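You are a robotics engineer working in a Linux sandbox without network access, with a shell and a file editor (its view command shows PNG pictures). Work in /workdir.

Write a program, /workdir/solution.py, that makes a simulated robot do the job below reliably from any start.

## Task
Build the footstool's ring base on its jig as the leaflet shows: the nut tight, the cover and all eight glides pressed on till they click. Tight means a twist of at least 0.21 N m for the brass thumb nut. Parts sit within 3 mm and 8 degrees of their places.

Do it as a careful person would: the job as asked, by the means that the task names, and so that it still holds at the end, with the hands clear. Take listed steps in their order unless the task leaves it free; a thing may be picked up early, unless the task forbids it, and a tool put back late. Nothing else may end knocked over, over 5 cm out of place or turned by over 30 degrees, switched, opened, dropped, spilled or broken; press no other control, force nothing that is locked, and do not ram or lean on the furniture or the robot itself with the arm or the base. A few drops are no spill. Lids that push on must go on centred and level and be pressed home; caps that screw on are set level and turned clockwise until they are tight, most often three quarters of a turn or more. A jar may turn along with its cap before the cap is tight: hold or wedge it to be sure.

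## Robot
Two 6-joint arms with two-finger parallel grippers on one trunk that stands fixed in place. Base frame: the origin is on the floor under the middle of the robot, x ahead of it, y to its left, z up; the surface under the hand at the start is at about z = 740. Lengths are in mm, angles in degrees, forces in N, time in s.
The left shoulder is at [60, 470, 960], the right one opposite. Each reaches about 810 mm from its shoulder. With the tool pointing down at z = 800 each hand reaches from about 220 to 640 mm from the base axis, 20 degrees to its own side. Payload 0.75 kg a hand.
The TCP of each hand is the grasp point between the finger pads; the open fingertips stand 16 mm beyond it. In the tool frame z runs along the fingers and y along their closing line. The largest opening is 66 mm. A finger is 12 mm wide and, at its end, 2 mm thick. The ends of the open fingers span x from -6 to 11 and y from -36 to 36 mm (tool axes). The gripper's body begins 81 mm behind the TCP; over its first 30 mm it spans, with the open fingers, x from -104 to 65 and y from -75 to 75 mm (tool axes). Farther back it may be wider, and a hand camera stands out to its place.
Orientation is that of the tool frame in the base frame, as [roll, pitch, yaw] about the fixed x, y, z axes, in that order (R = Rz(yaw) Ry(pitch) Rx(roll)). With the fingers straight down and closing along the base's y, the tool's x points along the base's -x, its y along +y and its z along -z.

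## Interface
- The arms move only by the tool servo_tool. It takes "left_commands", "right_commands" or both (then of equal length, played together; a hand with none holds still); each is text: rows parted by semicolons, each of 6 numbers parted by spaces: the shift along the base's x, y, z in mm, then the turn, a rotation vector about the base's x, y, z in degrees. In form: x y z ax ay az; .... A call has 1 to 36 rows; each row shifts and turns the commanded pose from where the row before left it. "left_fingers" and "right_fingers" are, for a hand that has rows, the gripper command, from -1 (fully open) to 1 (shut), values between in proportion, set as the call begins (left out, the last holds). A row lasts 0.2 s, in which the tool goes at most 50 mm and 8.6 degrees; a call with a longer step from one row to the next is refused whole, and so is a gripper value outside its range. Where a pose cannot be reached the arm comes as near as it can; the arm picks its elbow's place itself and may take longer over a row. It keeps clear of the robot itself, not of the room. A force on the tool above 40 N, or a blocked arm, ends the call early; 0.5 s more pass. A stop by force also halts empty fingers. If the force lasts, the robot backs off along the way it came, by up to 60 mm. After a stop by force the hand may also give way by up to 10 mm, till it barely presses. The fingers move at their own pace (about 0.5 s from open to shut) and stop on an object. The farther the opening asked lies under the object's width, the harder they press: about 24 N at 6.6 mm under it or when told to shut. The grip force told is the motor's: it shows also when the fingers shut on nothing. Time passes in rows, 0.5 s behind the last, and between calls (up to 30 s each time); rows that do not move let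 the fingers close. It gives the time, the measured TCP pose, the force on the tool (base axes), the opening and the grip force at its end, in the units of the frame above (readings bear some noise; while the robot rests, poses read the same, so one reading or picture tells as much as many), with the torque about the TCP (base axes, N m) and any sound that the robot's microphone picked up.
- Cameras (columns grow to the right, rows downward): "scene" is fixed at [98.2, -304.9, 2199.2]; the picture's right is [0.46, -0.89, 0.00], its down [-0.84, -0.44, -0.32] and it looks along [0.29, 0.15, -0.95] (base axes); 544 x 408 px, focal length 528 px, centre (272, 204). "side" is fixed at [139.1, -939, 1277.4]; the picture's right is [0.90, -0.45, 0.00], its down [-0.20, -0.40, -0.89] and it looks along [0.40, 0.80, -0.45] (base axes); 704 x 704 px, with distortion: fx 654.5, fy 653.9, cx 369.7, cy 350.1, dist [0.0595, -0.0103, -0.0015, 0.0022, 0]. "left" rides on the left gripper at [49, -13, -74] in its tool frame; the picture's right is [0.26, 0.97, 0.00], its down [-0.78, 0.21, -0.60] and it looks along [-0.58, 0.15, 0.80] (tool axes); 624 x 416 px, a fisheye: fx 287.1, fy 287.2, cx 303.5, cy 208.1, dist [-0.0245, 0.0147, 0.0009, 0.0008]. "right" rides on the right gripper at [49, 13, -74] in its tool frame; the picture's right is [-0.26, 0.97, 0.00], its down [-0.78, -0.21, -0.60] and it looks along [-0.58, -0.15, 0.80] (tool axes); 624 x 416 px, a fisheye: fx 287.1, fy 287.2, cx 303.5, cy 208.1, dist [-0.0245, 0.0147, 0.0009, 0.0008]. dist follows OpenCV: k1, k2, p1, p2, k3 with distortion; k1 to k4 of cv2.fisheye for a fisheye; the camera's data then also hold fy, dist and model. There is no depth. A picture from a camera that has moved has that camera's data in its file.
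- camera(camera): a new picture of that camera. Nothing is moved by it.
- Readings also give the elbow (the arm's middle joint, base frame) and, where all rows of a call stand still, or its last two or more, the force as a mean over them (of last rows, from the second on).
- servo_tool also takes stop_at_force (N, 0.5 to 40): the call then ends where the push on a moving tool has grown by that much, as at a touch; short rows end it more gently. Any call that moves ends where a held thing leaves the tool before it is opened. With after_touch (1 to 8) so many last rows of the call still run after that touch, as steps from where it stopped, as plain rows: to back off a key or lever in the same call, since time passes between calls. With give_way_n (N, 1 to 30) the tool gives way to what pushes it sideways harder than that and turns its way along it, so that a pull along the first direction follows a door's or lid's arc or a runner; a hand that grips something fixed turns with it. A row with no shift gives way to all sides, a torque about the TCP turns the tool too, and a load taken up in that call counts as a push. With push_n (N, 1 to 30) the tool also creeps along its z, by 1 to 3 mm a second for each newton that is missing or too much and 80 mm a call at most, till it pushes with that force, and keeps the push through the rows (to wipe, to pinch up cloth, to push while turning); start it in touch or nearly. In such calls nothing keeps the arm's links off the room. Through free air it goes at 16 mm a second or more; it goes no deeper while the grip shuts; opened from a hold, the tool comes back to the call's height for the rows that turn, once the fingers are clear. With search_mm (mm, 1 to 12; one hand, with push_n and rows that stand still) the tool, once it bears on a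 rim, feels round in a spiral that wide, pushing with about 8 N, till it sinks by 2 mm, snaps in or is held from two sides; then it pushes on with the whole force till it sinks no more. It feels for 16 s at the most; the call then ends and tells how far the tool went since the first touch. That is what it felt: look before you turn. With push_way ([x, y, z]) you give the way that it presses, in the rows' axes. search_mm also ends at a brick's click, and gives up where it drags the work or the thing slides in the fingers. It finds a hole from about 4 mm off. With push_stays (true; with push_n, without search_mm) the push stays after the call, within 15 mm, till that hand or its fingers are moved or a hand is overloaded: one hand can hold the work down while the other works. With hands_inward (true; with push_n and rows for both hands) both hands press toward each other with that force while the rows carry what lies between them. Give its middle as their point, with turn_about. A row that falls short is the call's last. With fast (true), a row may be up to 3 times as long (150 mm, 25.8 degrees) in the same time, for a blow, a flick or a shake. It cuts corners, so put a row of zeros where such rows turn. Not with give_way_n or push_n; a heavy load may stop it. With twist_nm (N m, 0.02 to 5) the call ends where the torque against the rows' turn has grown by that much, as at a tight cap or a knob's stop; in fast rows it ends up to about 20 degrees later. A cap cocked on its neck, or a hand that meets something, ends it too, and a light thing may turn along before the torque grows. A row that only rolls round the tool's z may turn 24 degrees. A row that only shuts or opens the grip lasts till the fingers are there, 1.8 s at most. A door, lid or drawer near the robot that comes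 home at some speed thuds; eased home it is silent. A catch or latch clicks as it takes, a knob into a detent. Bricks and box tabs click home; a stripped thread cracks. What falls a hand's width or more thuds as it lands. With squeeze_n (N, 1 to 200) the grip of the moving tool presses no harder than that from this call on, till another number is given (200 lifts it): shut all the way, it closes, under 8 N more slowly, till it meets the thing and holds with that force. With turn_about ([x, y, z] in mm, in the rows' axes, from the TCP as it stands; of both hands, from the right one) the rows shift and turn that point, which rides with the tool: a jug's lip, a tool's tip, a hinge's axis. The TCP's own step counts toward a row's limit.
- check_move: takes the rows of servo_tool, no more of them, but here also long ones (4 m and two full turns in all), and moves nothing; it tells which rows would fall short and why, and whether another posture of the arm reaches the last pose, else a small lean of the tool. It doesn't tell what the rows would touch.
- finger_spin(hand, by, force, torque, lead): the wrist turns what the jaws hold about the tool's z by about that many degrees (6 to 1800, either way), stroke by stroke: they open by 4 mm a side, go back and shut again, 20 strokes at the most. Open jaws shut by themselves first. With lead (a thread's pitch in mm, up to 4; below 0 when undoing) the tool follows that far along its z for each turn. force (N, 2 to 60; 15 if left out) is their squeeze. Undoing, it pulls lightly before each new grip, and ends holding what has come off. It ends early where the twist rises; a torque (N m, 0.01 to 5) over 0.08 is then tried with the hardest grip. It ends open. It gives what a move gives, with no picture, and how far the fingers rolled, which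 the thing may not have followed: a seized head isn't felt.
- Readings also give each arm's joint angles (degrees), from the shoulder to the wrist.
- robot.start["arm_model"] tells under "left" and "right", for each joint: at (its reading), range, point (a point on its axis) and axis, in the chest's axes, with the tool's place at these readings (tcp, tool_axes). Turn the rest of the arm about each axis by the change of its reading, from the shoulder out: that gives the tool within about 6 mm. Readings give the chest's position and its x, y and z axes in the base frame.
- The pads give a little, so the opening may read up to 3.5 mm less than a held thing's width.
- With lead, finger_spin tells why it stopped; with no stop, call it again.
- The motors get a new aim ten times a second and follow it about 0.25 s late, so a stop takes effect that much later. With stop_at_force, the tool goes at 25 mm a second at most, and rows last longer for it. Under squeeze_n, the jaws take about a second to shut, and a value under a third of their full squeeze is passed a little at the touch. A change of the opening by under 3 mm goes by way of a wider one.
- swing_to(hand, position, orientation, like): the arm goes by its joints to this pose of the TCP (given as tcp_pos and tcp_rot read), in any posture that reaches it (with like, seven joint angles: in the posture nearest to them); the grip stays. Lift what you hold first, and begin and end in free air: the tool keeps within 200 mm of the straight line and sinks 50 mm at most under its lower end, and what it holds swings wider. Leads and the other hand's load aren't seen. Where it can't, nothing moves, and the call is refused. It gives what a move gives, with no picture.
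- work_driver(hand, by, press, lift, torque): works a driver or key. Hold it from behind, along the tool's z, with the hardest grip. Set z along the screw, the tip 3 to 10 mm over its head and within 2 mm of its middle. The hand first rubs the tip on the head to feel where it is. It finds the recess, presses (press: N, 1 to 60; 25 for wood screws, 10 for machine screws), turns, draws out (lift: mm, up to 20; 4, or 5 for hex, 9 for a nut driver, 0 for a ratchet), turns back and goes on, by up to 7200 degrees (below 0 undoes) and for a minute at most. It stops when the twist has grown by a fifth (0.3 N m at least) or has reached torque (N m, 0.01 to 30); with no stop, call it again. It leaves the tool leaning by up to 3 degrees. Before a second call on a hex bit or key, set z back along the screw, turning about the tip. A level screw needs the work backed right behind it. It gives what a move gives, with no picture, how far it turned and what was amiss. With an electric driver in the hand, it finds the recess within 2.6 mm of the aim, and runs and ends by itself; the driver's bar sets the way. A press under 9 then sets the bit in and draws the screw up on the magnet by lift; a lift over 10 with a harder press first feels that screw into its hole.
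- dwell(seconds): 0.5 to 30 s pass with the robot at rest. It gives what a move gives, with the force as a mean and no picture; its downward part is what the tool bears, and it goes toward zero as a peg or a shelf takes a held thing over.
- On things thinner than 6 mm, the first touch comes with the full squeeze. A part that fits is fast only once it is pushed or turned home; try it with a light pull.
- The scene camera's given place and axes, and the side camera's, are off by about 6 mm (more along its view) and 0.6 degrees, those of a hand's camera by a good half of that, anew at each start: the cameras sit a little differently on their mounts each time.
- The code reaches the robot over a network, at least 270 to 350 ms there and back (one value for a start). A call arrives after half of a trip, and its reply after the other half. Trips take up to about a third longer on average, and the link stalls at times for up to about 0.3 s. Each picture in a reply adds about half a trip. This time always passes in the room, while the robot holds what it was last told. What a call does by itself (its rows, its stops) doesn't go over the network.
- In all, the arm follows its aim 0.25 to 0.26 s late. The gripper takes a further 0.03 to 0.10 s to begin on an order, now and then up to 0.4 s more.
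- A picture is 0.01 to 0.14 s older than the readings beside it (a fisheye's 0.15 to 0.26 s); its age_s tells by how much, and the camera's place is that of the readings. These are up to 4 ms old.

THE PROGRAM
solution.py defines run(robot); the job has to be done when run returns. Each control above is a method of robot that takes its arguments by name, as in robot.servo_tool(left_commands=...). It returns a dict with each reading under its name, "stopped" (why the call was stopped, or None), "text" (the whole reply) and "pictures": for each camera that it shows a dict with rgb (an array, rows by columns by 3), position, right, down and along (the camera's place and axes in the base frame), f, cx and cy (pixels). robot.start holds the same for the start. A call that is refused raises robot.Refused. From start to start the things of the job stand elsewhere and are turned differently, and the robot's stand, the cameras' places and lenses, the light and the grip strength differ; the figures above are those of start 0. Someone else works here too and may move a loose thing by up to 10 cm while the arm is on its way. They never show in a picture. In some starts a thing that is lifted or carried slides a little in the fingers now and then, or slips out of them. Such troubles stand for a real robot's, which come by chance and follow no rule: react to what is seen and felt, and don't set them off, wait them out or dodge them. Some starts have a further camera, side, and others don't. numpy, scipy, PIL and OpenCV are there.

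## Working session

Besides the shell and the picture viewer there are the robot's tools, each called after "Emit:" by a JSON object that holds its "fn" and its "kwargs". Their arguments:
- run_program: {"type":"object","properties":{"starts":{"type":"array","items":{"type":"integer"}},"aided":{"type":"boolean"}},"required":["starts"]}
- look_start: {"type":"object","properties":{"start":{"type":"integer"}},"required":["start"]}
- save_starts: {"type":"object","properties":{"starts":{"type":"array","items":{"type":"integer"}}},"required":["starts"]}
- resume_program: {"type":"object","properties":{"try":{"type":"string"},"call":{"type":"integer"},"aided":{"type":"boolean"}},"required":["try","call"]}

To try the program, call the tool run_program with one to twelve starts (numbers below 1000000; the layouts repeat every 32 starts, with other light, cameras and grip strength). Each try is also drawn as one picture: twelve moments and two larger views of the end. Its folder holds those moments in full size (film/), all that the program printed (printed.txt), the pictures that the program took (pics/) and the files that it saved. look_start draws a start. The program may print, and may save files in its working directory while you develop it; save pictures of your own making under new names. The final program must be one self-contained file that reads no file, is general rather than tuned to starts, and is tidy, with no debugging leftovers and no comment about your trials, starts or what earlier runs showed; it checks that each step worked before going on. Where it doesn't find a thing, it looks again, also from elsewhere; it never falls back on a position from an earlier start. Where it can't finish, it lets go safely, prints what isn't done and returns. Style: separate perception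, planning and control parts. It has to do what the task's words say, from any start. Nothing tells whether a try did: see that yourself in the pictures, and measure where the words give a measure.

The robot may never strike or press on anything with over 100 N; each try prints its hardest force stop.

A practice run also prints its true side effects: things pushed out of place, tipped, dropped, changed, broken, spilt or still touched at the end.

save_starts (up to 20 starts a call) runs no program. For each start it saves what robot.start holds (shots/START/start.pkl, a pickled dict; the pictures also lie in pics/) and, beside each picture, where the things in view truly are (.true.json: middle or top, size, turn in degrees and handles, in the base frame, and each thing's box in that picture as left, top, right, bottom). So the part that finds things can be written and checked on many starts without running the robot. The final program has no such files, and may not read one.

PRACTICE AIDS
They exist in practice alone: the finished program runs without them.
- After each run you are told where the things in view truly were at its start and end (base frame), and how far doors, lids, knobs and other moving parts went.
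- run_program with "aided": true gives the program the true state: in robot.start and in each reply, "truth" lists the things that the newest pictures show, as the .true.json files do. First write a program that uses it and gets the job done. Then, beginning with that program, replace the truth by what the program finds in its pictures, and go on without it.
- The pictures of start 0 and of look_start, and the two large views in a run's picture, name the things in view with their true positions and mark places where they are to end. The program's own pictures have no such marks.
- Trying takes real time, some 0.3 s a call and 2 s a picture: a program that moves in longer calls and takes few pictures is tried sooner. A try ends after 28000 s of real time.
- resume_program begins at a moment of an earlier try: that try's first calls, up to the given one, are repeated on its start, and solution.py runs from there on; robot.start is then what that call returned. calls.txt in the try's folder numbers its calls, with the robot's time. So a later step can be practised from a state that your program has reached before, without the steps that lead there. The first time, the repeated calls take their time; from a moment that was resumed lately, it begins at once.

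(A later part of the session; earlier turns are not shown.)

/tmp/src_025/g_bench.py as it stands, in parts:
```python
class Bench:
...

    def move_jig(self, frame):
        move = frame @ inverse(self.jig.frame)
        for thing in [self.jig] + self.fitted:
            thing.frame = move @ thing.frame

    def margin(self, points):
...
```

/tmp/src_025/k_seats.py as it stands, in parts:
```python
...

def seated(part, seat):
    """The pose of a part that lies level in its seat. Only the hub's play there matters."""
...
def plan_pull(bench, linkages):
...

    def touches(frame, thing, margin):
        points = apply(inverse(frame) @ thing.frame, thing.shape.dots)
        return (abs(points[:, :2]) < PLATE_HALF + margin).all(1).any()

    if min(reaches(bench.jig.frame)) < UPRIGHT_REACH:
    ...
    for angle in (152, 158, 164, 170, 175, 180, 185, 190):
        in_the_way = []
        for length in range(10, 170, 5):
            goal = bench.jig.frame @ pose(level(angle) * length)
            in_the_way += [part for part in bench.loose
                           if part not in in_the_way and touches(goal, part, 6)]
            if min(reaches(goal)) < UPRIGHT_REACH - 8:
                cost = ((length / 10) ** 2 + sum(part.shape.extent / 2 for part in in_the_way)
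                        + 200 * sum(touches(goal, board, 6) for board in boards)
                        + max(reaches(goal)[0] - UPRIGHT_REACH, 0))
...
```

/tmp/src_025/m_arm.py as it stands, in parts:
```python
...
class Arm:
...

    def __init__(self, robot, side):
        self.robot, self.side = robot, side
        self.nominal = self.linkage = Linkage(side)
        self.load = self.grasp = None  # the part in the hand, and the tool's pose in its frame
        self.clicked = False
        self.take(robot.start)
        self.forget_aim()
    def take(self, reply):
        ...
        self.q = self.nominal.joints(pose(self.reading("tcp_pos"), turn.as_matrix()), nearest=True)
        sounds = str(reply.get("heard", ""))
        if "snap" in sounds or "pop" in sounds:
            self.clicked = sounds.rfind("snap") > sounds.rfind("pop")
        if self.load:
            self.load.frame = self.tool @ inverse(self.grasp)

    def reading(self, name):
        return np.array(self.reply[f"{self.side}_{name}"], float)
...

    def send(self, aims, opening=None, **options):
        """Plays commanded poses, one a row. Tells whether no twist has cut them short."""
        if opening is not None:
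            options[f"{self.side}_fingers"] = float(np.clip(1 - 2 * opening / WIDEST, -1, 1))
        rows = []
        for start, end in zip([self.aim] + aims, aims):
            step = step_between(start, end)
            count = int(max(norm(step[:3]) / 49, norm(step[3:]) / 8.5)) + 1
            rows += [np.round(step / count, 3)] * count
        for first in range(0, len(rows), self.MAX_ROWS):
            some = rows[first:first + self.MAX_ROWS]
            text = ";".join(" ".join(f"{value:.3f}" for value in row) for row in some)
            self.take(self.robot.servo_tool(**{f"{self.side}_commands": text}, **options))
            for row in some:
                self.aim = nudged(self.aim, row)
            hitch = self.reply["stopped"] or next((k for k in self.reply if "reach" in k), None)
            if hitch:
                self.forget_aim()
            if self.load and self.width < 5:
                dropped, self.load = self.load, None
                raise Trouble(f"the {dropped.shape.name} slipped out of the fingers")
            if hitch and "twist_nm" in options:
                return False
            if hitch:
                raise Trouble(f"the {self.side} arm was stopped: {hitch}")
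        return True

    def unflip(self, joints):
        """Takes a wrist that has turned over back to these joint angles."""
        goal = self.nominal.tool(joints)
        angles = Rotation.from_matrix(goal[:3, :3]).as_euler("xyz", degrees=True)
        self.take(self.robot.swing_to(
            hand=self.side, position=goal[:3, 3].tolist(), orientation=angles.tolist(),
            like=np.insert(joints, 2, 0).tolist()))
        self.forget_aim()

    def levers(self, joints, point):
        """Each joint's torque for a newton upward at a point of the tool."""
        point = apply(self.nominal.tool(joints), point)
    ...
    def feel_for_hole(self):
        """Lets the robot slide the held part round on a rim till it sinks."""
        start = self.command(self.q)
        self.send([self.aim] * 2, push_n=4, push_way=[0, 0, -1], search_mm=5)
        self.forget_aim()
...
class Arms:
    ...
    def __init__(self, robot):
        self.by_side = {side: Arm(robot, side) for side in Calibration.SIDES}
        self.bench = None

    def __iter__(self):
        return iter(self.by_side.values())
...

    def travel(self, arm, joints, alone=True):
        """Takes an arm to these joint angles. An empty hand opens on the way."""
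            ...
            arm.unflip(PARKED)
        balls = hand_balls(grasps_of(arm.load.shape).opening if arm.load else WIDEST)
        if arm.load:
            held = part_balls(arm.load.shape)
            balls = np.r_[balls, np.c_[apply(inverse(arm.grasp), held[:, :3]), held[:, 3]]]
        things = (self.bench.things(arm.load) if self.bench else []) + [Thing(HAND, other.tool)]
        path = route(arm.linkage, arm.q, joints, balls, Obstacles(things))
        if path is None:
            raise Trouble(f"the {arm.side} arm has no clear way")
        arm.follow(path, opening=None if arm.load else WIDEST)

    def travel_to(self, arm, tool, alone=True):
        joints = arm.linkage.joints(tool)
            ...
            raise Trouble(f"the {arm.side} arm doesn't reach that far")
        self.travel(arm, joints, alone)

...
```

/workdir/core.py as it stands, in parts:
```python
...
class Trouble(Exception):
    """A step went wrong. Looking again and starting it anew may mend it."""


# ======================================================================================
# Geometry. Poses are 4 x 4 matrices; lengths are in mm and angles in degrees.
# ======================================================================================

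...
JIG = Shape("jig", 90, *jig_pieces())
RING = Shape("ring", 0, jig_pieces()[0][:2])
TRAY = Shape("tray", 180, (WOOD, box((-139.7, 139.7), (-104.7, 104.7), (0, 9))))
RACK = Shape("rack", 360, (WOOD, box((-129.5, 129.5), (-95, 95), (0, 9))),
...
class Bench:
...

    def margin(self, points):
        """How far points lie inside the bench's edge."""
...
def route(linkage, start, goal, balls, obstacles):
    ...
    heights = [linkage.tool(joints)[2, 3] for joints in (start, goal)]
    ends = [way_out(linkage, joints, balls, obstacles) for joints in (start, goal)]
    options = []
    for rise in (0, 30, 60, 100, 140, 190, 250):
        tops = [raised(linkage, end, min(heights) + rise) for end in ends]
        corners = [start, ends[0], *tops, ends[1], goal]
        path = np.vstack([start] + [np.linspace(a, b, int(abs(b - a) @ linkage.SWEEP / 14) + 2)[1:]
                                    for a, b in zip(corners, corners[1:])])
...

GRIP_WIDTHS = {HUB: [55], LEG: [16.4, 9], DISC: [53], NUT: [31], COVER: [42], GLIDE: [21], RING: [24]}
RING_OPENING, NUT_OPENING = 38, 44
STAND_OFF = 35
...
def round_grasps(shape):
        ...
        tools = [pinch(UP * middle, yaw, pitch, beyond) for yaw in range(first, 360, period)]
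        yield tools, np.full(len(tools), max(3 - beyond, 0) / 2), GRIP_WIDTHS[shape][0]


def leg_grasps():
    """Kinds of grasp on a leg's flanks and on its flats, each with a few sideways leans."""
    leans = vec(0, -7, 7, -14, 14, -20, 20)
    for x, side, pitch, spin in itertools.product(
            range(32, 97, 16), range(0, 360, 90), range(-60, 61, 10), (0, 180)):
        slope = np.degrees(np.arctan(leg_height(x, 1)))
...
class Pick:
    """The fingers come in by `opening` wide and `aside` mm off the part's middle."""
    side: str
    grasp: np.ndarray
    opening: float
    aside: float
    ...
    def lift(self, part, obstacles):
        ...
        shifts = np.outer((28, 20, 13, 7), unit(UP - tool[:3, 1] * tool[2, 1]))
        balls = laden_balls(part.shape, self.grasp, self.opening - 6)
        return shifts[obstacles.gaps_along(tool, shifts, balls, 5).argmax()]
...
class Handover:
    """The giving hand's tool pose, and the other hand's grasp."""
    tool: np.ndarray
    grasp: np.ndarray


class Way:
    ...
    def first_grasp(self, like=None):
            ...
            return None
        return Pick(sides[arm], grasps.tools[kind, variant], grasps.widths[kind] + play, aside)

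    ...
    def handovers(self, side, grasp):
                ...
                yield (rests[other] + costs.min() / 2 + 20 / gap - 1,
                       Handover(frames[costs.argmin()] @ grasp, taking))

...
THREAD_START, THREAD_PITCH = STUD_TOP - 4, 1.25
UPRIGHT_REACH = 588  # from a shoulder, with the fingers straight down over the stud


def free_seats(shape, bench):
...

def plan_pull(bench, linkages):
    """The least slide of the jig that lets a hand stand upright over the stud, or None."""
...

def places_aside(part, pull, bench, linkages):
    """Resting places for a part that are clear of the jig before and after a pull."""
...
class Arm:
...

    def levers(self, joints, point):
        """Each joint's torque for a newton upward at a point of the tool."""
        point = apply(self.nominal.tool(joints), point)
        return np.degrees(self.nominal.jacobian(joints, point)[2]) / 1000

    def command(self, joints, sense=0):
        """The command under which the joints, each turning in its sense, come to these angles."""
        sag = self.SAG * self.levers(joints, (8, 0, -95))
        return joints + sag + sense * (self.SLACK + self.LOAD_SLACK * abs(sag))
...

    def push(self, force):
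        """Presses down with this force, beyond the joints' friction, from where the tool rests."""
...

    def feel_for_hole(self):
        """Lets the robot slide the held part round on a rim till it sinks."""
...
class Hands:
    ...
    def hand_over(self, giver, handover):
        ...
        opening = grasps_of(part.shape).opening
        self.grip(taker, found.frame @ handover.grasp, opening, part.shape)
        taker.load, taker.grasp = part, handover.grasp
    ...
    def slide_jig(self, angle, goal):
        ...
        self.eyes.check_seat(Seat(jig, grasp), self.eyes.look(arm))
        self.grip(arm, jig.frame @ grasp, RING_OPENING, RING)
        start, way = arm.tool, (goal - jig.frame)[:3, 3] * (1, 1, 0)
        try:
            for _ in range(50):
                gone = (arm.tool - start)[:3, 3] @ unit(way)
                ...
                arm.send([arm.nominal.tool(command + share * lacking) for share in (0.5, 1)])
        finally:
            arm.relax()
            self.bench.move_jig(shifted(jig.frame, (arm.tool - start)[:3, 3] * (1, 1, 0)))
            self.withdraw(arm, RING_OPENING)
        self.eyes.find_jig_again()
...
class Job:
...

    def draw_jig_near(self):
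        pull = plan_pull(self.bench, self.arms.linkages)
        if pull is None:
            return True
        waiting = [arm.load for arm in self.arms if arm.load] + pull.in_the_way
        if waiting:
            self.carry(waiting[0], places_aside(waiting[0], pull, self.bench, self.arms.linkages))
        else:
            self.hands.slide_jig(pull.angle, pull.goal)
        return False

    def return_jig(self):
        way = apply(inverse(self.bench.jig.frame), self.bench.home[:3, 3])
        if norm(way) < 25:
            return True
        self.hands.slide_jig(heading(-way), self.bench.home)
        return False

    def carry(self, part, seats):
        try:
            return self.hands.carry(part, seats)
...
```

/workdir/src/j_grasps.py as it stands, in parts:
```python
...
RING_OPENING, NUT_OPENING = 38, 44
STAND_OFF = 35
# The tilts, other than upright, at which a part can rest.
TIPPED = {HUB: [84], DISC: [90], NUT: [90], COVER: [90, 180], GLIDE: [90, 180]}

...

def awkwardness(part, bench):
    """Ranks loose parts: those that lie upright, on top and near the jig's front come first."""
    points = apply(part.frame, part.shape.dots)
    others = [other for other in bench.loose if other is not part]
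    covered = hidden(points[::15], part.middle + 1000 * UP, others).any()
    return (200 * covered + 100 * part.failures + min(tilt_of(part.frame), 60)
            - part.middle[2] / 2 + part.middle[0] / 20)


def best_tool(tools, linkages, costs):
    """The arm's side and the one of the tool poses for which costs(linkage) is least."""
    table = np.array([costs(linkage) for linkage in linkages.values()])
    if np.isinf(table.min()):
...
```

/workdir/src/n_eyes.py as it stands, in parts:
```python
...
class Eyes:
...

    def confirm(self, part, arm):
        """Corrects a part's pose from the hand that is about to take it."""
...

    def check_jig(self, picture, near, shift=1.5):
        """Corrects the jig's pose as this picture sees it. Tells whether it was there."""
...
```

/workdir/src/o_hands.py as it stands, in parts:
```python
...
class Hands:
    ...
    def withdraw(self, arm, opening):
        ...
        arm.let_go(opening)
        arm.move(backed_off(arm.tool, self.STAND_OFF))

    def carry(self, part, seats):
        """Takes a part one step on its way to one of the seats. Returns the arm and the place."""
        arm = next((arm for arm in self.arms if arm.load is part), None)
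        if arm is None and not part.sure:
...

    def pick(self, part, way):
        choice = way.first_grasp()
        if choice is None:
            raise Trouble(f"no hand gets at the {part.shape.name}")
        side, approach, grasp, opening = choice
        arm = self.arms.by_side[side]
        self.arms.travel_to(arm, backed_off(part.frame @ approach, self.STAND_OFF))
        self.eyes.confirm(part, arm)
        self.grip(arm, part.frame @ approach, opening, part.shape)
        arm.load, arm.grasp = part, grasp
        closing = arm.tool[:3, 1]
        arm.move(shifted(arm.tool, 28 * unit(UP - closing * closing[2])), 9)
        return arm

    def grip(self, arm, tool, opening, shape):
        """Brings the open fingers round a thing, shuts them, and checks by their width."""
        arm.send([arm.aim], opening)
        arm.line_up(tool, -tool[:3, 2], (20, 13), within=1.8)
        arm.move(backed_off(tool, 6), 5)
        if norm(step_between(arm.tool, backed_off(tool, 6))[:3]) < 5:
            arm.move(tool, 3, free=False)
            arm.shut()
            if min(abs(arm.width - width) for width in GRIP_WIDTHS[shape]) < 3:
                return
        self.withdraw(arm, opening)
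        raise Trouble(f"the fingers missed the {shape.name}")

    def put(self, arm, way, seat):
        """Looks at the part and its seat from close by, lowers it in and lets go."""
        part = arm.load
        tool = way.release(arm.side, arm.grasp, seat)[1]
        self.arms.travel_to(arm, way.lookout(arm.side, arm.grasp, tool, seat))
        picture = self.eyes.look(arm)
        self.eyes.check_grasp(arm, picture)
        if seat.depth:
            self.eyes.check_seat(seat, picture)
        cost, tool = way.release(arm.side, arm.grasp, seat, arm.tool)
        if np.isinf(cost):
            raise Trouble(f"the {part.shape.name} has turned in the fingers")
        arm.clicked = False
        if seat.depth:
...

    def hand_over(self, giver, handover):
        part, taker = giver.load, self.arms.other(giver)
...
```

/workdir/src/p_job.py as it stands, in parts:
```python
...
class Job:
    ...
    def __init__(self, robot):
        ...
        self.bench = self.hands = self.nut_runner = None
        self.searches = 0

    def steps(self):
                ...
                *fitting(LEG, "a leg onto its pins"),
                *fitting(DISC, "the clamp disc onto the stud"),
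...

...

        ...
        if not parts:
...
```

View /workdir/v/a.png

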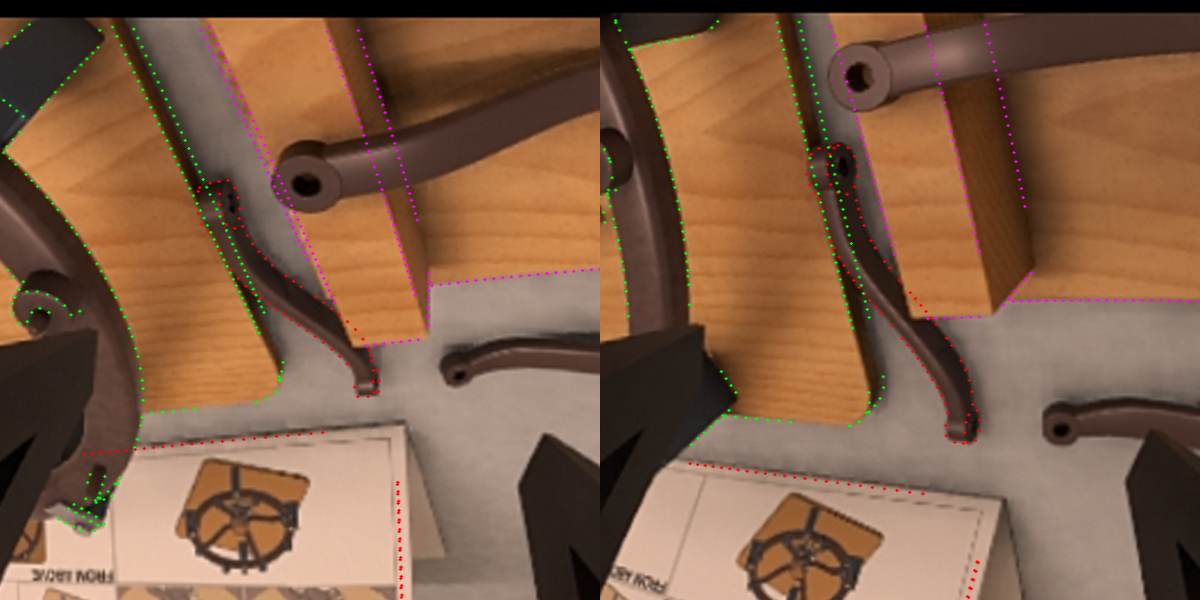

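```bash
cd /workdir && cat > /tmp/e.py <<'E'
from ed import *
sub('k_seats.py','''    def touches(frame, thing, margin):
        points = apply(inverse(frame) @ thing.frame, thing.shape.dots)
        return (abs(points[:, :2]) < PLATE_HALF + margin).all(1).any()
''','''    def gap(frame, thing):
        points = apply(inverse(frame) @ thing.frame, thing.shape.dots)
        return abs(points[:, :2]).max(1).min() - PLATE_HALF

    def pushes(frame, thing):
        return gap(frame, thing) < min(6, gap(bench.jig.frame, thing) - 0.5)
''')
sub('k_seats.py','touches(goal, part, 6)','pushes(goal, part)')
sub('k_seats.py','touches(goal, board, 6)','pushes(goal, board)')
sub('k_seats.py','''        in_the_way = []
''','''        in_the_way = [part for part in bench.loose if gap(bench.jig.frame, part) < -4]
''')
sub('k_seats.py','''def seated(''','''def seat_at(part, seats):
    """The one of the seats in or on which a part seems to lie, or None."""
    return next((seat for seat in seats if np.abs(misfit(part, seat)).max() < 7), None)


def seated(''')
# ---- arm
sub('m_arm.py','''    def __init__(self, robot, side):
        self.robot, self.side = robot, side
''','''    def __init__(self, robot, side, listener):
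        self.robot, self.side, self.listener = robot, side, listener
''')
sub('m_arm.py','''        self.clicked = False
''','')
sub('m_arm.py','''        sounds = str(reply.get("heard", ""))
        if "snap" in sounds or "pop" in sounds:
            self.clicked = sounds.rfind("snap") > sounds.rfind("pop")
        if self.load:
            self.load.frame = self.tool @ inverse(self.grasp)
''','''        if self.load:
            self.load.frame = self.tool @ inverse(self.grasp)
        self.listener(self, str(reply.get("heard", "")))
''')
between('m_arm.py','    def send(','    def unflip(','''    def send(self, aims, opening=None, **options):
        """Plays commanded poses, one a row. Tells whether no option's stop has cut them short."""
        asked_to_stop = bool(options)
        if opening is not None:
            options[f"{self.side}_fingers"] = float(np.clip(1 - 2 * opening / WIDEST, -1, 1))
        rows = []
        for start, end in zip([self.aim] + aims, aims):
            step = step_between(start, end)
            count = int(max(norm(step[:3]) / 49, norm(step[3:]) / 8.5)) + 1
            rows += [np.round(step / count, 3)] * count
        for first in range(0, len(rows), self.MAX_ROWS):
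            left_out = self.play(rows[first:first + self.MAX_ROWS], options)
            stopped = self.reply["stopped"]
            if self.load and self.width < 5:
                dropped, self.load = self.load, None
                raise Trouble(f"the {dropped.shape.name} slipped out of the fingers")
            if stopped and asked_to_stop and "limit" not in stopped:
                return False
            if stopped or left_out > 20:
                raise Trouble(f"the {self.side} arm was {stopped or 'at the end of its reach'}")
        return True

    def play(self, rows, options):
        """Makes one call, keeping track of the commanded pose. Returns how far that fell short."""
        text = ";".join(" ".join(f"{value:.3f}" for value in row) for row in rows)
        self.take(self.robot.servo_tool(**{f"{self.side}_commands": text}, **options))
        aims = list(itertools.accumulate([self.aim] + rows, nudged))
        self.aim = aims[-1]
        notes = "".join(str(note) for name, note in self.reply.items() if "out of reach" in name)
        short = re.search(r"row (\\d+).*?short by ([\\d.]+) mm", notes)
        if self.reply["stopped"] or (notes and not short):
            self.forget_aim()
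        elif short:
            row = int(short[1])
            self.aim = shifted(aims[row], -float(short[2]) * unit(rows[row - 1][:3]))
        return norm(step_between(self.aim, aims[-1]))

''')
sub('m_arm.py','''        start = self.command(self.q)
''','')
sub('m_arm.py','''        self.by_side = {side: Arm(robot, side) for side in Calibration.SIDES}
        self.bench = None
''','''        self.bench = None
        self.by_side = {side: Arm(robot, side, self.hear) for side in Calibration.SIDES}
''')
sub('m_arm.py','''    def travel(self, arm, joints, alone=True):''','''    def holder(self, part):
        return next((arm for arm in self if arm.load is part), None)

    def hear(self, arm, sounds):
        """Puts a snap, or the pop that undoes it, down to the cap that is nearest to the hand."""
        caps = [part for part in self.bench.things() if part.shape in CAPS] if self.bench else []
        if caps and ("snap" in sounds or "pop" in sounds):
            nearest = min(caps, key=lambda part: norm(part.middle - arm.tool[:3, 3]))
            nearest.clicked = sounds.rfind("snap") > sounds.rfind("pop")

    def travel(self, arm, joints, alone=True, opening=WIDEST):''')
between('m_arm.py','        balls = hand_balls(grasps_of(arm.load','        things = (self.bench','''        if arm.load:
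            balls = laden_balls(arm.load.shape, arm.grasp, round(arm.width) + 4)
        else:
            balls = hand_balls(opening)
''')
sub('m_arm.py','opening=None if arm.load else WIDEST','opening=None if arm.load else opening')
sub('m_arm.py','def travel_to(self, arm, tool, alone=True):','def travel_to(self, arm, tool, **options):')
sub('m_arm.py','self.travel(arm, joints, alone)','self.travel(arm, joints, **options)')
# ---- bench
sub('g_bench.py','''    def move_jig(self, frame):
        move = frame @ inverse(self.jig.frame)
        for thing in [self.jig] + self.fitted:
            thing.frame = move @ thing.frame
''','''    def mark_fitted(self, part):
        self.loose.remove(part)
        self.fitted.append(part)

    def mark_loose(self, part):
        self.fitted.remove(part)
        self.loose.append(part)

    def move_jig(self, frame):
        move = frame @ inverse(self.jig.frame)
        for thing in [self.jig] + self.fitted:
            thing.frame = move @ thing.frame
''')
# ---- eyes
between('n_eyes.py','    def confirm(','    def check_jig(','''    def confirm(self, part, picture):
        """Corrects a part's pose from the hand that is about to take it."""
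        others = self.bench.things(part)
        found = track(part, Doubt(pose(part.middle), 2, 2, 1, 2, 2, 2), [picture], others)
        seen = Thing(part.shape, found.frame)
        inverted = tilt_of(seen.frame) < 30 and seems_inverted(seen, [picture])
        if inverted or not is_convincing(part.shape, found, [picture], others):
            raise Trouble(f"a {part.shape.name} doesn't lie as it did")
        part.frame = on_floor(part.shape, found.frame, others)

    def check_boards(self, part, picture):
        """Corrects the poses of the jig and of the boards that are close to a part."""
        for board in self.bench.fixtures:
            if board.shape not in BOARDS or Obstacles([board]).distances(part.middle, 60) == 60:
                continue
            if board.shape is JIG:
                self.check_jig(picture, part.middle)
                continue
            doubt = Doubt(pose(part.middle), 2, 2, 0.5, 0.2, 0.2, 0.7)
            found = track(board, doubt, [picture], self.bench.things(board))
            if found.share > 0.45:
                board.frame = found.frame

    def check_grasp(self, arm, picture):
        """Corrects how the part lies in the hand. Tells whether that could be seen."""
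        part, pads = arm.load, arm.tool @ pose((PAD_MIDDLE, 0, FINGERTIP - 4))
        found = track(part, Doubt(pads, 2.5, 0.4, 2.5, 2, 5, 2), [picture], ())
        if found.merit < 1.3:
            guesses = Doubt(pads).poses(part.frame, lattice(x=(6, 6), ry=(20, 20)))
            if part.shape is LEG:
                chord = part.frame[:3, :3] @ LEG_CHORD
                guesses = [turning(chord * roll, pads[:3, 3]) @ guess
                           for roll in (0, -15, 15) for guess in guesses]
            fits = [track(Thing(part.shape, guess), Doubt(pads, 4, 0.6, 4, 6, 10, 6), [picture], ())
                    for guess in guesses]
            found = max([found] + fits, key=lambda one: one.merit + 0.1 * (one is found))
        if found.share > 0.42:
            part.frame, arm.grasp = found.frame, inverse(found.frame) @ arm.tool
        return found.share > 0.42

''')
open('src/n_eyes.py','a').write('''
    def review(self, part, seat):
        """Goes to see whether a part lies in a seat."""
        pictures = self.look_round(part.middle, 150 + part.shape.extent, 2, part)
        return any(self.sits_right(part, seat, picture) for picture in pictures)

    def displaced(self, parts):
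        """Those of some fitted parts that no longer lie where they were put."""
        pictures = self.look_round(apply(self.bench.jig.frame, UP * PIN_TOP), 260, 3)
        gone = []
        for part in parts:
            seat = Seat(self.bench.jig, inverse(self.bench.jig.frame) @ part.frame)
            views = best_pictures(pictures, part.middle, self.bench.things(part), 2)
            there = any(self.sits_right(part, seat, picture) for picture in views)
            part.frame = seat.frame
            if there or self.review(part, seat):
                part.frame = seat.frame
            else:
                gone.append(part)
        return gone
''')
# ---- hands
sub('o_hands.py','''    STAND_OFF = 35

''','')
sub('o_hands.py','self.STAND_OFF','STAND_OFF',0)
sub('o_hands.py','arm = next((arm for arm in self.arms if arm.load is part), None)','arm = self.arms.holder(part)')
between('o_hands.py','    def pick(','    def hand_over(','''    def pick(self, part, way):
        pick = way.first_grasp()
        if pick is None:
            raise Trouble(f"no hand gets at the {part.shape.name}")
        arm = self.arms.by_side[pick.side]
        self.arms.travel_to(arm, backed_off(pick.tool(part), STAND_OFF),
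                            opening=pick.opening_to_look(part, way.obstacles))
        picture = self.eyes.look(arm)
        self.eyes.confirm(part, picture)
        if pick.is_tight(part, way.obstacles):
            self.eyes.check_boards(part, picture)
            way.obstacles = Obstacles(self.bench.things(part))
            pick = way.first_grasp(like=pick) or pick
        self.grip(arm, pick.tool(part), pick.opening, part.shape)
        arm.load, arm.grasp = part, pick.grasp
        arm.move(shifted(arm.tool, pick.lift(part, way.obstacles)), 9)
        return arm

    def grip(self, arm, tool, opening, shape):
        """Brings the open fingers round a thing, shuts them, and checks by their width."""
        def short():
            return (tool - arm.tool)[:3, 3] @ tool[:3, 2]

        widths = np.array(GRIP_WIDTHS[shape])
        arm.send([arm.aim], opening)
        arm.line_up(tool, -tool[:3, 2], (20, 13), within=1.8 if opening > widths[0] + 9 else 1)
        arm.move(backed_off(tool, 6), 5)
        if norm(step_between(arm.tool, backed_off(tool, 6))[:3]) < 5:
            arm.move(tool, 3, free=False)
            if short() > 2.5:
                arm.push(2.5)
                arm.relax()
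        if short() < 3.5:
            arm.shut()
            if abs(arm.width - widths).min() < 3:
                return
        self.withdraw(arm, opening)
        raise Trouble(f"the fingers missed the {shape.name}")

    def put(self, arm, way, seat):
        """Looks at the part and its seat from close by, lowers it in and lets go."""
        part = arm.load
        tool = way.release(arm.side, arm.grasp, seat)[1]
        self.arms.travel_to(arm, way.lookout(arm.side, arm.grasp, tool, seat))
        picture = self.eyes.look(arm)
        if not self.eyes.check_grasp(arm, picture) and seat.depth and part.failures < 3:
            self.lay_down(arm)
            raise Trouble(f"it couldn't be seen how the {part.shape.name} lay in the hand")
        if seat.depth:
            self.eyes.check_seat(seat, picture)
        tool = way.release_from(arm.q, arm.side, arm.grasp, seat)
        if tool is None:
            raise Trouble(f"the {part.shape.name} has turned in the fingers")
        if seat.depth:
            self.insert(arm, tool, seat.depth)
        else:
            arm.line_up(tool, UP, (10, 5), within=3)
            arm.move(shifted(tool, -0.5 * UP), 3, free=False)
        if part.shape is GLIDE and seat.depth:
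            self.press_till_click(arm, part, (4, 7, 10))
        self.withdraw(arm, way.grasps.opening)

    def insert(self, arm, tool, depth):
        """Lowers the held part into its seat, feeling for it if the part stands on top."""
        def height():
            return 0 if arm.load.clicked else arm.tool[2, 3] - tool[2, 3]

        def lower(goal):
            arm.move(shifted(goal, -UP), 3, free=False)
            if height() > 1:
                arm.push(2.5)

        arm.load.clicked = False
        arm.line_up(tool, UP, depth + vec(12, 7, 3))
        lower(tool)
        if height() > min(3, depth / 2):
            rim = height()
            arm.line_up(tool, UP, depth + vec(9, 4))
            arm.move(shifted(tool, UP * (rim - 0.5)), 3, free=False)
            arm.feel_for_hole()
            if height() > 1:
                lower(shifted(arm.tool, -UP * height()))
        if height() > 3:
            arm.move(shifted(arm.tool, UP * max(depth + 8 - height(), 8)), 6)
            raise Trouble(f"the {arm.load.shape.name} didn't go into its seat")

    @staticmethod
    def press_till_click(arm, part, forces):
        for force in forces:
            if not part.clicked:
                arm.push(force)

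    def press_home(self, part):
        """Presses on a cap's top with shut fingertips till it clicks."""
        top = apply(part.frame, UP * part.shape.height)
        side, tool = best_poke(top, self.arms.linkages, Obstacles(self.bench.things(part)))
        arm = self.arms.by_side[side]
        self.arms.travel_to(arm, shifted(tool, 25 * UP), opening=0)
        arm.line_up(tool, UP, (12, 5), within=1.5)
        arm.move(shifted(tool, -UP), 2, free=False)
        self.press_till_click(arm, part, (4, 8, 12, 17))
        arm.relax()
        arm.move(shifted(arm.tool, 28 * UP))

''')
# ---- job
between('p_job.py','    def next_part(','    def finish(','''    def next_part(self, shape):
        """The part in a hand, else the loose part of this shape that is easiest to take."""
        for arm in self.arms:
            if arm.load and arm.load.failures % 3 == 2:
                self.hands.lay_down(arm)
            elif arm.load:
                return arm.load
        bench = self.bench
        if (len(bench.loose + bench.fitted) < self.stock
                or all(part.failures % 5 == 4 for part in bench.loose if part.shape is shape)):
            self.searches += 1
            self.eyes.search_bench(self.searches)
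            self.stock = len(bench.loose + bench.fitted)
        parts = [part for part in bench.loose if part.shape is shape]
        if not parts:
            raise Trouble(f"no loose {shape.name} was found")
        return min(parts, key=lambda part: awkwardness(part, bench))

    def fit(self, shape):
        part, seats = self.next_part(shape), free_seats(shape, self.bench)
        seat = None if self.arms.holder(part) else seat_at(part, seats)
        if not (seat and (part.clicked or self.eyes.review(part, seat))):
            arm, seat = self.carry(part, seats)
            if seat not in seats:
                return False
            arm.let_go(WIDEST)
            if not self.eyes.sits_right(part, seat, self.eyes.look(arm)) and not part.clicked:
                part.failures += 1
                raise Trouble(f"the {shape.name} doesn't sit right")
        if shape in CAPS and not part.clicked:
            self.hands.press_home(part)
            if not part.clicked:
                self.carry(part, seats)
                raise Trouble(f"the {shape.name} didn't click")
        part.frame = seated(part, seat)
        self.bench.mark_fitted(part)
        return True

    def look_over(self, *shapes):
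        """Checks the fitted parts of these shapes, and fits anew what has come out."""
        if shapes not in self.looked_over:
            parts = [part for part in self.bench.fitted if part.shape in shapes]
            gone = self.eyes.displaced(parts)
            self.looked_over.add(shapes)
            for part in parts:
                if part in gone or (part.shape in CAPS and not part.clicked):
                    part.clicked = False
                    self.bench.mark_loose(part)
        for shape in shapes:
            if self.bench.missing(shape):
                self.fit(shape)
                return False
        return True

    def fasten_nut(self):
        if self.bench.missing(NUT):
            if self.fit(NUT):
                self.nut_runner = NutRunner(self.hands)
            return False
        runner, nut = self.nut_runner, self.bench.fitted_part(NUT)
        try:
            twist = runner.run()
        except Trouble:
            if runner.turned < 360 and self.eyes.displaced([nut]):
                self.bench.mark_loose(nut)
            raise
        seat = Seat(runner.hub, pose(UP * NUT_SEAT))
        down = (self.eyes.sits_right(nut, seat, self.eyes.look(runner.arm))
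                or self.eyes.review(nut, seat))
        nut.frame = seat.frame
        if not down:
            raise Trouble("the nut didn't run down")
        if twist < runner.TIGHT:
            raise Trouble(f"the nut took only {twist:.2f} N m")
        return True

''')
sub('p_job.py','''        self.searches = 0
''','''        self.searches, self.stock, self.looked_over = 0, sum(PARTS.values()), set()
''')
sub('p_job.py','''                *fitting(DISC,''','''                ("a check of the legs", functools.partial(self.look_over, LEG)),
                *fitting(DISC,''')
sub('p_job.py','''                ("the jig back in its place", self.return_jig)]''','''                ("a check of the cover and the glides", functools.partial(self.look_over, *CAPS)),
                ("the jig back in its place", self.return_jig)]''')
between('j_grasps.py','def awkwardness(','def best_tool(','''def awkwardness(part, bench):
    """Ranks loose parts: first those on the jig, then those that lie on top, upright and near."""
    points = apply(part.frame, part.shape.dots)
    others = [other for other in bench.loose if other is not part]
    covered = hidden(points[::15], part.middle + 1000 * UP, others).any()
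    x, y, z = apply(inverse(bench.jig.frame), part.middle)
    on_work = np.hypot(x, y) < RING_RADIUS + 20 and z > PLATE_TOP + 25
    return (200 * covered - 350 * on_work + 100 * part.failures + min(tilt_of(part.frame), 60)
            - z / 2 + x / 20)


''')
E
python3 - < /tmp/e.py && python3 build.py && cat > drops.py <<'E'
from sim import *
def dropped(shape,B,rng,region):
    O=Obstacles(B.things())
    while 1:
        if shape is LEG:R=rot(UP*rng.uniform(0,360))@[rot(EY*19),rot(EX*90),rot(EX*-90),rot(EX*180)@rot(EY*21)][rng.integers(4)]
        else:R=rot(UP*rng.uniform(0,360))@rot(EY*rng.choice({HUB:[0,84,84,130],GLIDE:[0,90,180],COVER:[0,90,180],NUT:[0,0,0,90],DISC:[0]}[shape]))
        xy=rng.uniform(-200,200,2) if region=='jig' else vec(rng.uniform(-200,200),rng.uniform(200,480)*(1 if shape is LEG else -1))
        x=centred(shape,apply(B.home,(*xy,0)),R);P=apply(x.frame,shape.mesh.points);F=floor_under(P,B.fixtures)
        if F.max()-F.min()>0 or B.margin(P).min()<0:continue
        x.frame=shifted(x.frame,UP*(F-P[:,2]).max());P=apply(x.frame,shape.dots)
        if O.distances(P,9).min()>1.5 and O.distances(x.middle,30)>8:return x
if __name__=='__main__':
  for name,step,n in eval(sys.argv[2]):
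    sh=eval(name);B,K=state(*map(int,sys.argv[1].split('/')),step);rng=np.random.default_rng(1);bad=0
    for i in range(n):
        x=dropped(sh,B,rng,sys.argv[3]);B.loose.append(x);t=time.time();o=tell(x,B,K,free_seats(sh,B));B.loose.remove(x);bad+='NO' in o
        if 'NO' in o or len(sys.argv)>4:print(name,apply(inverse(B.home),x.middle).round(),round(tilt_of(x.frame)),o,f'{time.time()-t:.0f}s',flush=True)
    print(name,bad,'of',n)
E
(python3 drops.py 25/3 "[('GLIDE',13,50),('HUB',2,16)]" jig > o1.txt 2>&1 &  python3 drops.py 25/3 "[('LEG',5,20),('COVER',9,16),('DISC',7,12)]" jig > o2.txt 2>&1; wait); cat o1.txt o2.txt
```

```text
GLIDE [-95. 100.  26.] 90 NOGRASP 1s
GLIDE [136.   4.  22.] 180 NOGRASP 1s
GLIDE [151. -11.  22.] 180 NOGRASP 1s
GLIDE [ 107. -115.   22.] 180 NOGRASP 1s
GLIDE [-73.  77.  22.] 0 l15 o32/0 gap2.0 NOWAYOUT seat 3s
GLIDE [ 62. -28.  22.] 0 NOGRASP 1s
GLIDE [-86. -74.  22.] 0 l15 o32/0 gap1.1 NOWAYOUT seat 3s
GLIDE [104.  39.  22.] 0 NOGRASP 1s
GLIDE [114. -82.  26.] 90 NOGRASP 1s
GLIDE [136. -44.  22.] 180 NOGRASP 1s
GLIDE [103. -56.  22.] 0 NOGRASP 1s
GLIDE [-48. -47.  22.] 180 l9 o32/0 gap3.9 NOWAYOUT rest180 6s
GLIDE [ 52. -55.  22.] 0 l15 o32/0 gap6.2 NOWAYOUT seat 3s
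GLIDE [93. 41. 22.] 0 NOGRASP 1s
GLIDE [113. -99.  22.] 180 NOGRASP 1s
GLIDE 15 of 50
HUB [114. -82.  43.] 84 NOGRASP 0s
HUB [136. -44.  43.] 84 NOGRASP 0s
HUB 2 of 16
LEG [-21. -53.  26.] 90 l10 o20/0 gap5.3 NOWAYOUT hand 11s
LEG [-86. -74.  24.] 19 l25 o27/0 gap9.0 NOWAYOUT seat 2s
LEG [ 16. 110.  27.] 159 l10 o27/0 gap5.3 NOWAYOUT hand 11s
LEG [ 31. 122.  26.] 90 l22 o20/0 gap-0.6 NOWAYOUT hand 11s
LEG [-59.  17.  27.] 159 l8 o27/0 gap6.1 NOWAYOUT hand 11s
LEG [-9. 56. 26.] 90 l0 o20/0 gap9.0 NOWAYOUT hand 11s
LEG [-38. -80.  27.] 159 l14 o27/0 gap4.1 NOWAYOUT hand 11s
LEG 7 of 20
COVER [-95. 100.  36.] 90 l9 o53/0 gap1.3 NOWAYOUT rest90 9s
COVER [136.   4.  25.] 180 NOGRASP 0s
COVER [ 101. -141.   25.] 0 NOGRASP 0s
COVER [ 115. -123.   25.] 0 NOGRASP 0s
COVER [ 107. -115.   25.] 180 NOGRASP 0s
COVER [-73.  77.  25.] 0 l21 o53/0 gap7.6 NOWAYOUT seat 3s
COVER [ 62. -28.  25.] 0 NOGRASP 1s
COVER 7 of 16
DISC [101.  15.  19.] 0 NOGRASP 0s
DISC [115. -79.  19.] 0 NOGRASP 0s
DISC [90. 16. 19.] 0 NOGRASP 0s
DISC [134. -87.  19.] 0 NOGRASP 0s
DISC [ 107. -115.   19.] 0 NOGRASP 0s
DISC [-50. -73.  19.] 0 l15 o64/0 gap6.5 NOWAYOUT seat 3s
DISC [-95. -32.  19.] 0 NOGRASP 1s
DISC 7 of 12
```

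```bash
cd /workdir && cat > /tmp/v.py <<'E'
from drops import *
B,K=state(25,3,13)
for xy in((-73,77),(-86,-74),(52,-55)):
    x=centred(GLIDE,apply(B.home,(*xy,21.8)));B.loose.append(x);w=Way(x,free_seats(GLIDE,B),B,K);p=w.first_grasp();k=K[p.side];T=shifted(p.tool(x),p.lift(x,w.obstacles));b=laden_balls(x.shape,p.grasp,p.opening-6)
    q=k.joints(T);e=way_out(k,q,b,w.obstacles);r=raised(k,e,T[2,3]+140);print(q,step_between(T,k.tool(e))[:3],step_between(T,k.tool(r))[:3])
    print(w.obstacles.gaps(np.array([k.tool(j) for j in np.r_[np.linspace(q,e,3),np.linspace(e,r,10),np.linspace(r,PARKED,10)]]),b,35).round());B.loose.remove(x)
E
python3 - < /tmp/v.py
```

```text
[45.59 45.72 71.36 -5.75 79.79 -8.38] [-6.   10.39 15.  ] [ -6.    10.39 140.  ]
[ 7.  4.  2.  2.  0. -2. -2.  7. 21. 34. 35. 35. 35. 35. 35. 35. 35. 35. 35. 35. 35. 35. 35.]
[ 51.51  57.76  50.31  11.67  74.45 -97.72] [0. 0. 0.] [  0.   0. 140.]
[ 3.  3.  3.  3.  4.  4.  0. -2. -1. 10. 19. 33. 35. 35. 35. 35. 35. 35. 35. 35. 35. 35. 35.]
[ 44.09  64.98  33.15   0.66  69.78 158.27] [-0. -0.  0.] [-18.34  16.99 140.  ]
[ 5.  5.  5.  5. -2. -2.  0. 14. 29. 35. 35. 35. 35. 35. 35. 35. 35. 35. 35. 35. 35. 35. 35.]
```

```bash
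cd /workdir && cat > /tmp/e.py <<'E'
from ed import *
sub('h_clearance.py','''        tops = [raised(linkage, end, min(heights) + rise) for end in ends]
        corners = [start, ends[0], *tops, ends[1], goal]
''','''        for climb in climbs:
            if min(heights) + rise > linkage.tool(climb[-1])[2, 3] + 1:
                climb.append(raised(linkage, climb[-1], min(heights) + rise))
        corners = climbs[0] + climbs[1][::-1]
''')
sub('h_clearance.py','ends = [way_out(linkage, joints, balls, obstacles) for joints in (start, goal)]','climbs = [[end, way_out(linkage, end, balls, obstacles)] for end in (start, goal)]')
sub('j_grasps.py','''GRIP_WIDTHS = {HUB: [55], LEG: [16.4, 9], DISC: [53], NUT: [31], COVER: [42], GLIDE: [21], RING: [24]}
RING_OPENING, NUT_OPENING = 38, 44''','''GRIP_WIDTHS = {HUB: [55], LEG: [16.4, 9], DISC: [53], NUT: [31], COVER: [42], GLIDE: [21, 14]}
RING_WIDTH, RING_OPENING, NUT_OPENING = 24, 38, 44''')
sub('b_shapes.py','''RING = Shape("ring", 0, jig_pieces()[0][:2])
''','''RING = Shape("ring", 0, jig_pieces()[0][:2])
''')
sub('j_grasps.py','''GRIP_WIDTHS[shape][0]


def leg_grasps''','''GRIP_WIDTHS[shape][0]
    for width in GRIP_WIDTHS[shape][1:]:  # by its two faces, when it lies on its side
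        for roll in (90, -90):
            tool = pose(UP * middle, rot(EX * roll)) @ pinch(0 * UP, 0, 0, 3)
            yield [turning(UP * yaw) @ tool for yaw in range(0, 360, 10)], np.full(36, 2), width


def leg_grasps''')
sub('j_grasps.py','''    """The fingers come in by `opening` wide and `aside` mm off the part's middle."""
    side: str
    grasp: np.ndarray
''','''    """The fingers come in `opening` wide and `aside` mm off the middle, and shut to `width`."""
    side: str
    grasp: np.ndarray
    width: float
''')
sub('j_grasps.py','laden_balls(part.shape, self.grasp, self.opening - 6)','laden_balls(part.shape, self.grasp, self.width)')
sub('j_grasps.py','''        return Pick(sides[arm], grasps.tools[kind, variant], grasps.widths[kind] + play, aside)''','''        width = grasps.widths[kind]
        return Pick(sides[arm], grasps.tools[kind, variant], width, width + play, aside)''')
sub('m_arm.py','round(arm.width) + 4)','round(arm.width))')
sub('m_arm.py','''    def levers(self, joints, point):
        """Each joint's torque for a newton upward at a point of the tool."""
        point = apply(self.nominal.tool(joints), point)
        return np.degrees(self.nominal.jacobian(joints, point)[2]) / 1000
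''','''    def torques(self, joints, point, force):
        """The joints' torques for a force at a point of the tool."""
        point = apply(self.nominal.tool(joints), point)
        return force @ np.degrees(self.nominal.jacobian(joints, point)[:3]) / 1000
''')
sub('m_arm.py','self.levers(joints, (8, 0, -95))','self.torques(joints, (8, 0, -95), UP)')
between('m_arm.py','    def push(','    def feel_for_hole','''    def bear(self, joints, force, shares):
        """Eases into the command under which the tool, at these joint angles, exerts a force."""
        beyond = self.GIVE * self.torques(joints, (PAD_MIDDLE, 0, FINGERTIP - 4), force)
        command = self.command(joints, np.clip(8 * beyond, -1, 1)) + beyond
        step = step_between(self.aim, self.nominal.tool(command))
        self.send([nudged(self.aim, step * share) for share in shares])

    def push(self, force):
        """Presses down with this force, beyond the joints' friction, from where the tool rests."""
        self.bear(self.q, -force * UP, (0.35, 0.7, 1, 1))

    def drag(self, way):
        """Takes the tool along a way against friction, building up the force that this needs."""
        start, along, force = self.tool, unit(way), np.zeros(3)
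        for _ in range(60):
            gone = (self.tool - start)[:3, 3] @ along
            if gone > norm(way) - 2 or norm(force) > 35:
                break
            ahead = shifted(start, along * min(gone + 8, norm(way)))
            self.bear(self.linkage.joints(ahead, nearest=True), force, (0.5, 1))
            lag = (ahead - self.tool)[:3, 3]
            force += 0.15 * lag + 0.35 * (lag @ along) * (along + 0.1 * UP)

''')
between('o_hands.py','''            for _ in range(50):''','''        finally:
            arm.relax()''','''            arm.drag(way)
''')
sub('o_hands.py','''            self.bench.move_jig(shifted(jig.frame, (arm.tool - start)[:3, 3] * (1, 1, 0)))
''','''            self.bench.slide_jig((arm.tool - start)[:3, 3] * (1, 1, 0))
''')
sub('g_bench.py','''    def margin(''','''    def slide_jig(self, shift):
        """Shifts the jig together with the loose parts that lie on it."""
        for part in self.loose:
            beyond = abs(apply(inverse(self.jig.frame), part.middle)[:2]).max() - PLATE_HALF
            part.frame = shifted(part.frame, shift * (beyond < 0))
            part.sure &= beyond > part.shape.extent
        self.move_jig(shifted(self.jig.frame, shift))

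    def margin(''')
sub('o_hands.py','self.grip(arm, pick.tool(part), pick.opening, part.shape)','self.grip(arm, part, pick.tool(part), pick.opening, pick.width)')
sub('o_hands.py','def grip(self, arm, tool, opening, shape):','def grip(self, arm, thing, tool, opening, width):')
sub('o_hands.py','''        widths = np.array(GRIP_WIDTHS[shape])
''','')
sub('o_hands.py','opening > widths[0] + 9','opening > width + 9')
sub('o_hands.py','abs(arm.width - widths).min() < 3','abs(arm.width - width) < 3')
sub('o_hands.py','the fingers missed the {shape.name}','the fingers missed the {thing.shape.name}')
sub('o_hands.py','self.grip(taker, found.frame @ handover.grasp, opening, part.shape)','self.grip(taker, part, found.frame @ handover.grasp, opening, handover.width)')
sub('o_hands.py','self.grip(arm, jig.frame @ grasp, RING_OPENING, RING)','self.grip(arm, jig, jig.frame @ grasp, RING_OPENING, RING_WIDTH)')
sub('j_grasps.py','''    tool: np.ndarray
    grasp: np.ndarray
''','''    tool: np.ndarray
    grasp: np.ndarray
    width: float
''')
sub('j_grasps.py','Handover(frames[costs.argmin()] @ grasp, taking))','Handover(frames[costs.argmin()] @ grasp, taking, self.grasps.widths[other]))')
sub('a_geometry.py','''may mend it."""
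''','''may mend it."""


class OutOfReach(Trouble):
    """No hand gets at a part where it lies."""
''')
sub('o_hands.py','raise Trouble(f"no hand gets at the','raise OutOfReach(f"no hand gets at the')
between('k_seats.py','def plan_pull(','def places_aside','''def plan_pull(bench, linkages, point, reach):
    """The least slide of the jig that brings a point within a shoulder's reach, or None."""
    def gap(frame, thing):
        points = apply(inverse(frame) @ thing.frame, thing.shape.dots)
        return abs(points[:, :2]).max(1) - PLATE_HALF

    def pushes(frame, thing):
        return gap(frame, thing).min() < min(6, gap(jig, thing).min() - 0.5)

    jig, options = bench.jig.frame, []
    boards = [thing for thing in bench.fixtures if thing.shape in (TRAY, RACK)]
    outside = [part for part in bench.loose if gap(jig, part).mean() > 0]
    for angle in (152, 158, 164, 170, 175, 180, 185, 190):
        in_the_way = [part for part in outside if gap(jig, part).min() < -4]
        for length in range(10, 170, 5):
            goal = jig @ pose(level(angle) * length)
            in_the_way += [part for part in outside
                           if part not in in_the_way and pushes(goal, part)]
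            reaches = [arm.reach(point + (goal - jig)[:3, 3]) for arm in linkages.values()]
            if goal[0, 3] < NEAREST_JIG or bench.margin(goal[:3, 3]) < 70:
                break
            if min(reaches) < reach:
                cost = ((length / 10) ** 2 + sum(part.shape.extent / 2 for part in in_the_way)
                        + 200 * sum(pushes(goal, board) for board in boards)
                        + max(reaches[0] - reach - 8, 0))
                options.append((cost, Pull(angle, goal, in_the_way)))
                break
    return min(options, key=lambda option: option[0], default=(0, None))[1]


''')
sub('k_seats.py','''over the stud
''','''over the stud
NEAREST_JIG = 368  # the x of its middle at which its plate still clears the robot's stand
''')
between('p_job.py','    def draw_jig_near(','    def return_jig','''    def draw_jig_near(self):
        middle = self.bench.jig.middle
        if self.arms.nearest(middle).linkage.reach(middle) < UPRIGHT_REACH:
            return True
        self.pull_jig(middle, UPRIGHT_REACH - 8)
        return False

    def pull_jig(self, point, reach, *stuck):
        """Slides the jig till a point of it is within reach, or first moves a part aside."""
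        pull = plan_pull(self.bench, self.arms.linkages, point, reach)
        if pull is None:
            raise Trouble("the jig can't come near enough")
        waiting = [arm.load for arm in self.arms if arm.load]
        waiting += [part for part in pull.in_the_way if part not in stuck and part.failures < 3]
        if waiting:
            self.carry(waiting[0], places_aside(waiting[0], pull, self.bench, self.arms.linkages))
        else:
            self.hands.slide_jig(pull.angle, pull.goal)

''')
sub('p_job.py','''            arm, seat = self.carry(part, seats)
            if seat not in seats:''','''            try:
                arm, seat = self.carry(part, seats)
            except OutOfReach:
                self.make_way_to(part)
                raise
            if seat not in seats:''')
sub('p_job.py','''    def return_jig''','''    def make_way_to(self, part):
        """Draws the jig nearer if a part that twice couldn't be got at lies on it or close by."""
        if part.failures > 1 and norm(part.middle - self.bench.jig.middle) < 260:
            reach = self.arms.nearest(part.middle).linkage.reach(part.middle)
            self.pull_jig(part.middle, reach - 35, part)

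    def return_jig''')
sub('/workdir/sim.py','p.grasp,p.opening-6)','p.grasp,p.width)')
sub('/workdir/drops.py','''B.loose.remove(x);bad''','''J=B.jig.frame
        while 'NOGRASP' in o[-8:]:
            p=plan_pull(B,K,x.middle,min(k.reach(x.middle) for k in K.values())-35)
            if not p:break
            B.slide_jig((p.goal-B.jig.frame)[:3,3]);o=f'pull{apply(inverse(B.home),p.goal[:3,3]).round()} '+tell(x,B,K,free_seats(sh,B))
        B.slide_jig((J-B.jig.frame)[:3,3]);B.loose.remove(x);bad''')
E
python3 - < /tmp/e.py && python3 build.py && grep -n "RING\b" core.py; (python3 drops.py 25/3 "[('GLIDE',13,50),('HUB',2,16)]" jig > o1.txt 2>&1 &  python3 drops.py 25/3 "[('LEG',5,20),('COVER',9,16),('DISC',7,12)]" jig > o2.txt 2>&1; wait); cat o1.txt o2.txt
```

```text
316:RING = Shape("ring", 0, jig_pieces()[0][:2])
788:    ring = search_table(RING, vec(520, 0), pictures, 380, 6, [0], 1.5)
GLIDE [-95. 100.  26.] 90 pull[-73.  35.  -0.] NOGRASP 6s
GLIDE [114. -82.  26.] 90 pull[-79.  33.  -0.] NOGRASP 5s
GLIDE [136. -44.  22.] 180 pull[-73.  35.  -0.] NOGRASP 5s
GLIDE [103. -56.  22.] 0 pull[-73.  35.  -0.] NOGRASP 5s
GLIDE [-48. -47.  22.] 180 l9 o32/0 gap3.9 NOWAYOUT rest180 8s
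GLIDE [ 52. -55.  22.] 0 l15 o32/0 gap6.2 NOWAYOUT seat 3s
GLIDE [93. 41. 22.] 0 pull[-73.  35.  -0.] NOGRASP 5s
GLIDE 7 of 50
HUB 0 of 16
LEG [-21. -53.  26.] 90 l10 o20/0 gap5.3 NOWAYOUT hand 12s
LEG [-86. -74.  24.] 19 l25 o27/0 gap9.0 NOWAYOUT seat 3s
LEG [ 16. 110.  27.] 159 l10 o27/0 gap5.3 NOWAYOUT hand 12s
LEG [ 31. 122.  26.] 90 l22 o20/0 gap-0.6 NOWAYOUT hand 12s
LEG [-59.  17.  27.] 159 l8 o27/0 gap6.1 NOWAYOUT hand 12s
LEG [-9. 56. 26.] 90 l0 o20/0 gap9.0 NOWAYOUT hand 11s
LEG [-38. -80.  27.] 159 l14 o27/0 gap4.1 NOWAYOUT hand 12s
LEG 7 of 20
COVER [136.   4.  25.] 180 pull[-35.  19.  -1.] l21 o53/0 gap-0.3 NOWAYOUT rest180 9s
COVER [-73.  77.  25.] 0 l21 o53/0 gap7.6 NOWAYOUT seat 3s
COVER 2 of 16
DISC [101.  15.  19.] 0 pull[-72.  34.  -0.] NOGRASP 2s
DISC [115. -79.  19.] 0 pull[-77.  32.  -0.] NOGRASP 2s
DISC [90. 16. 19.] 0 pull[-72.  34.  -0.] NOGRASP 2s
DISC [134. -87.  19.] 0 pull[-92.  34.  -0.] NOGRASP 2s
DISC [-50. -73.  19.] 0 l15 o64/0 gap6.5 NOWAYOUT seat 3s
DISC [-95. -32.  19.] 0 pull[-83.  33.  -0.] NOGRASP 3s
DISC 6 of 12
```

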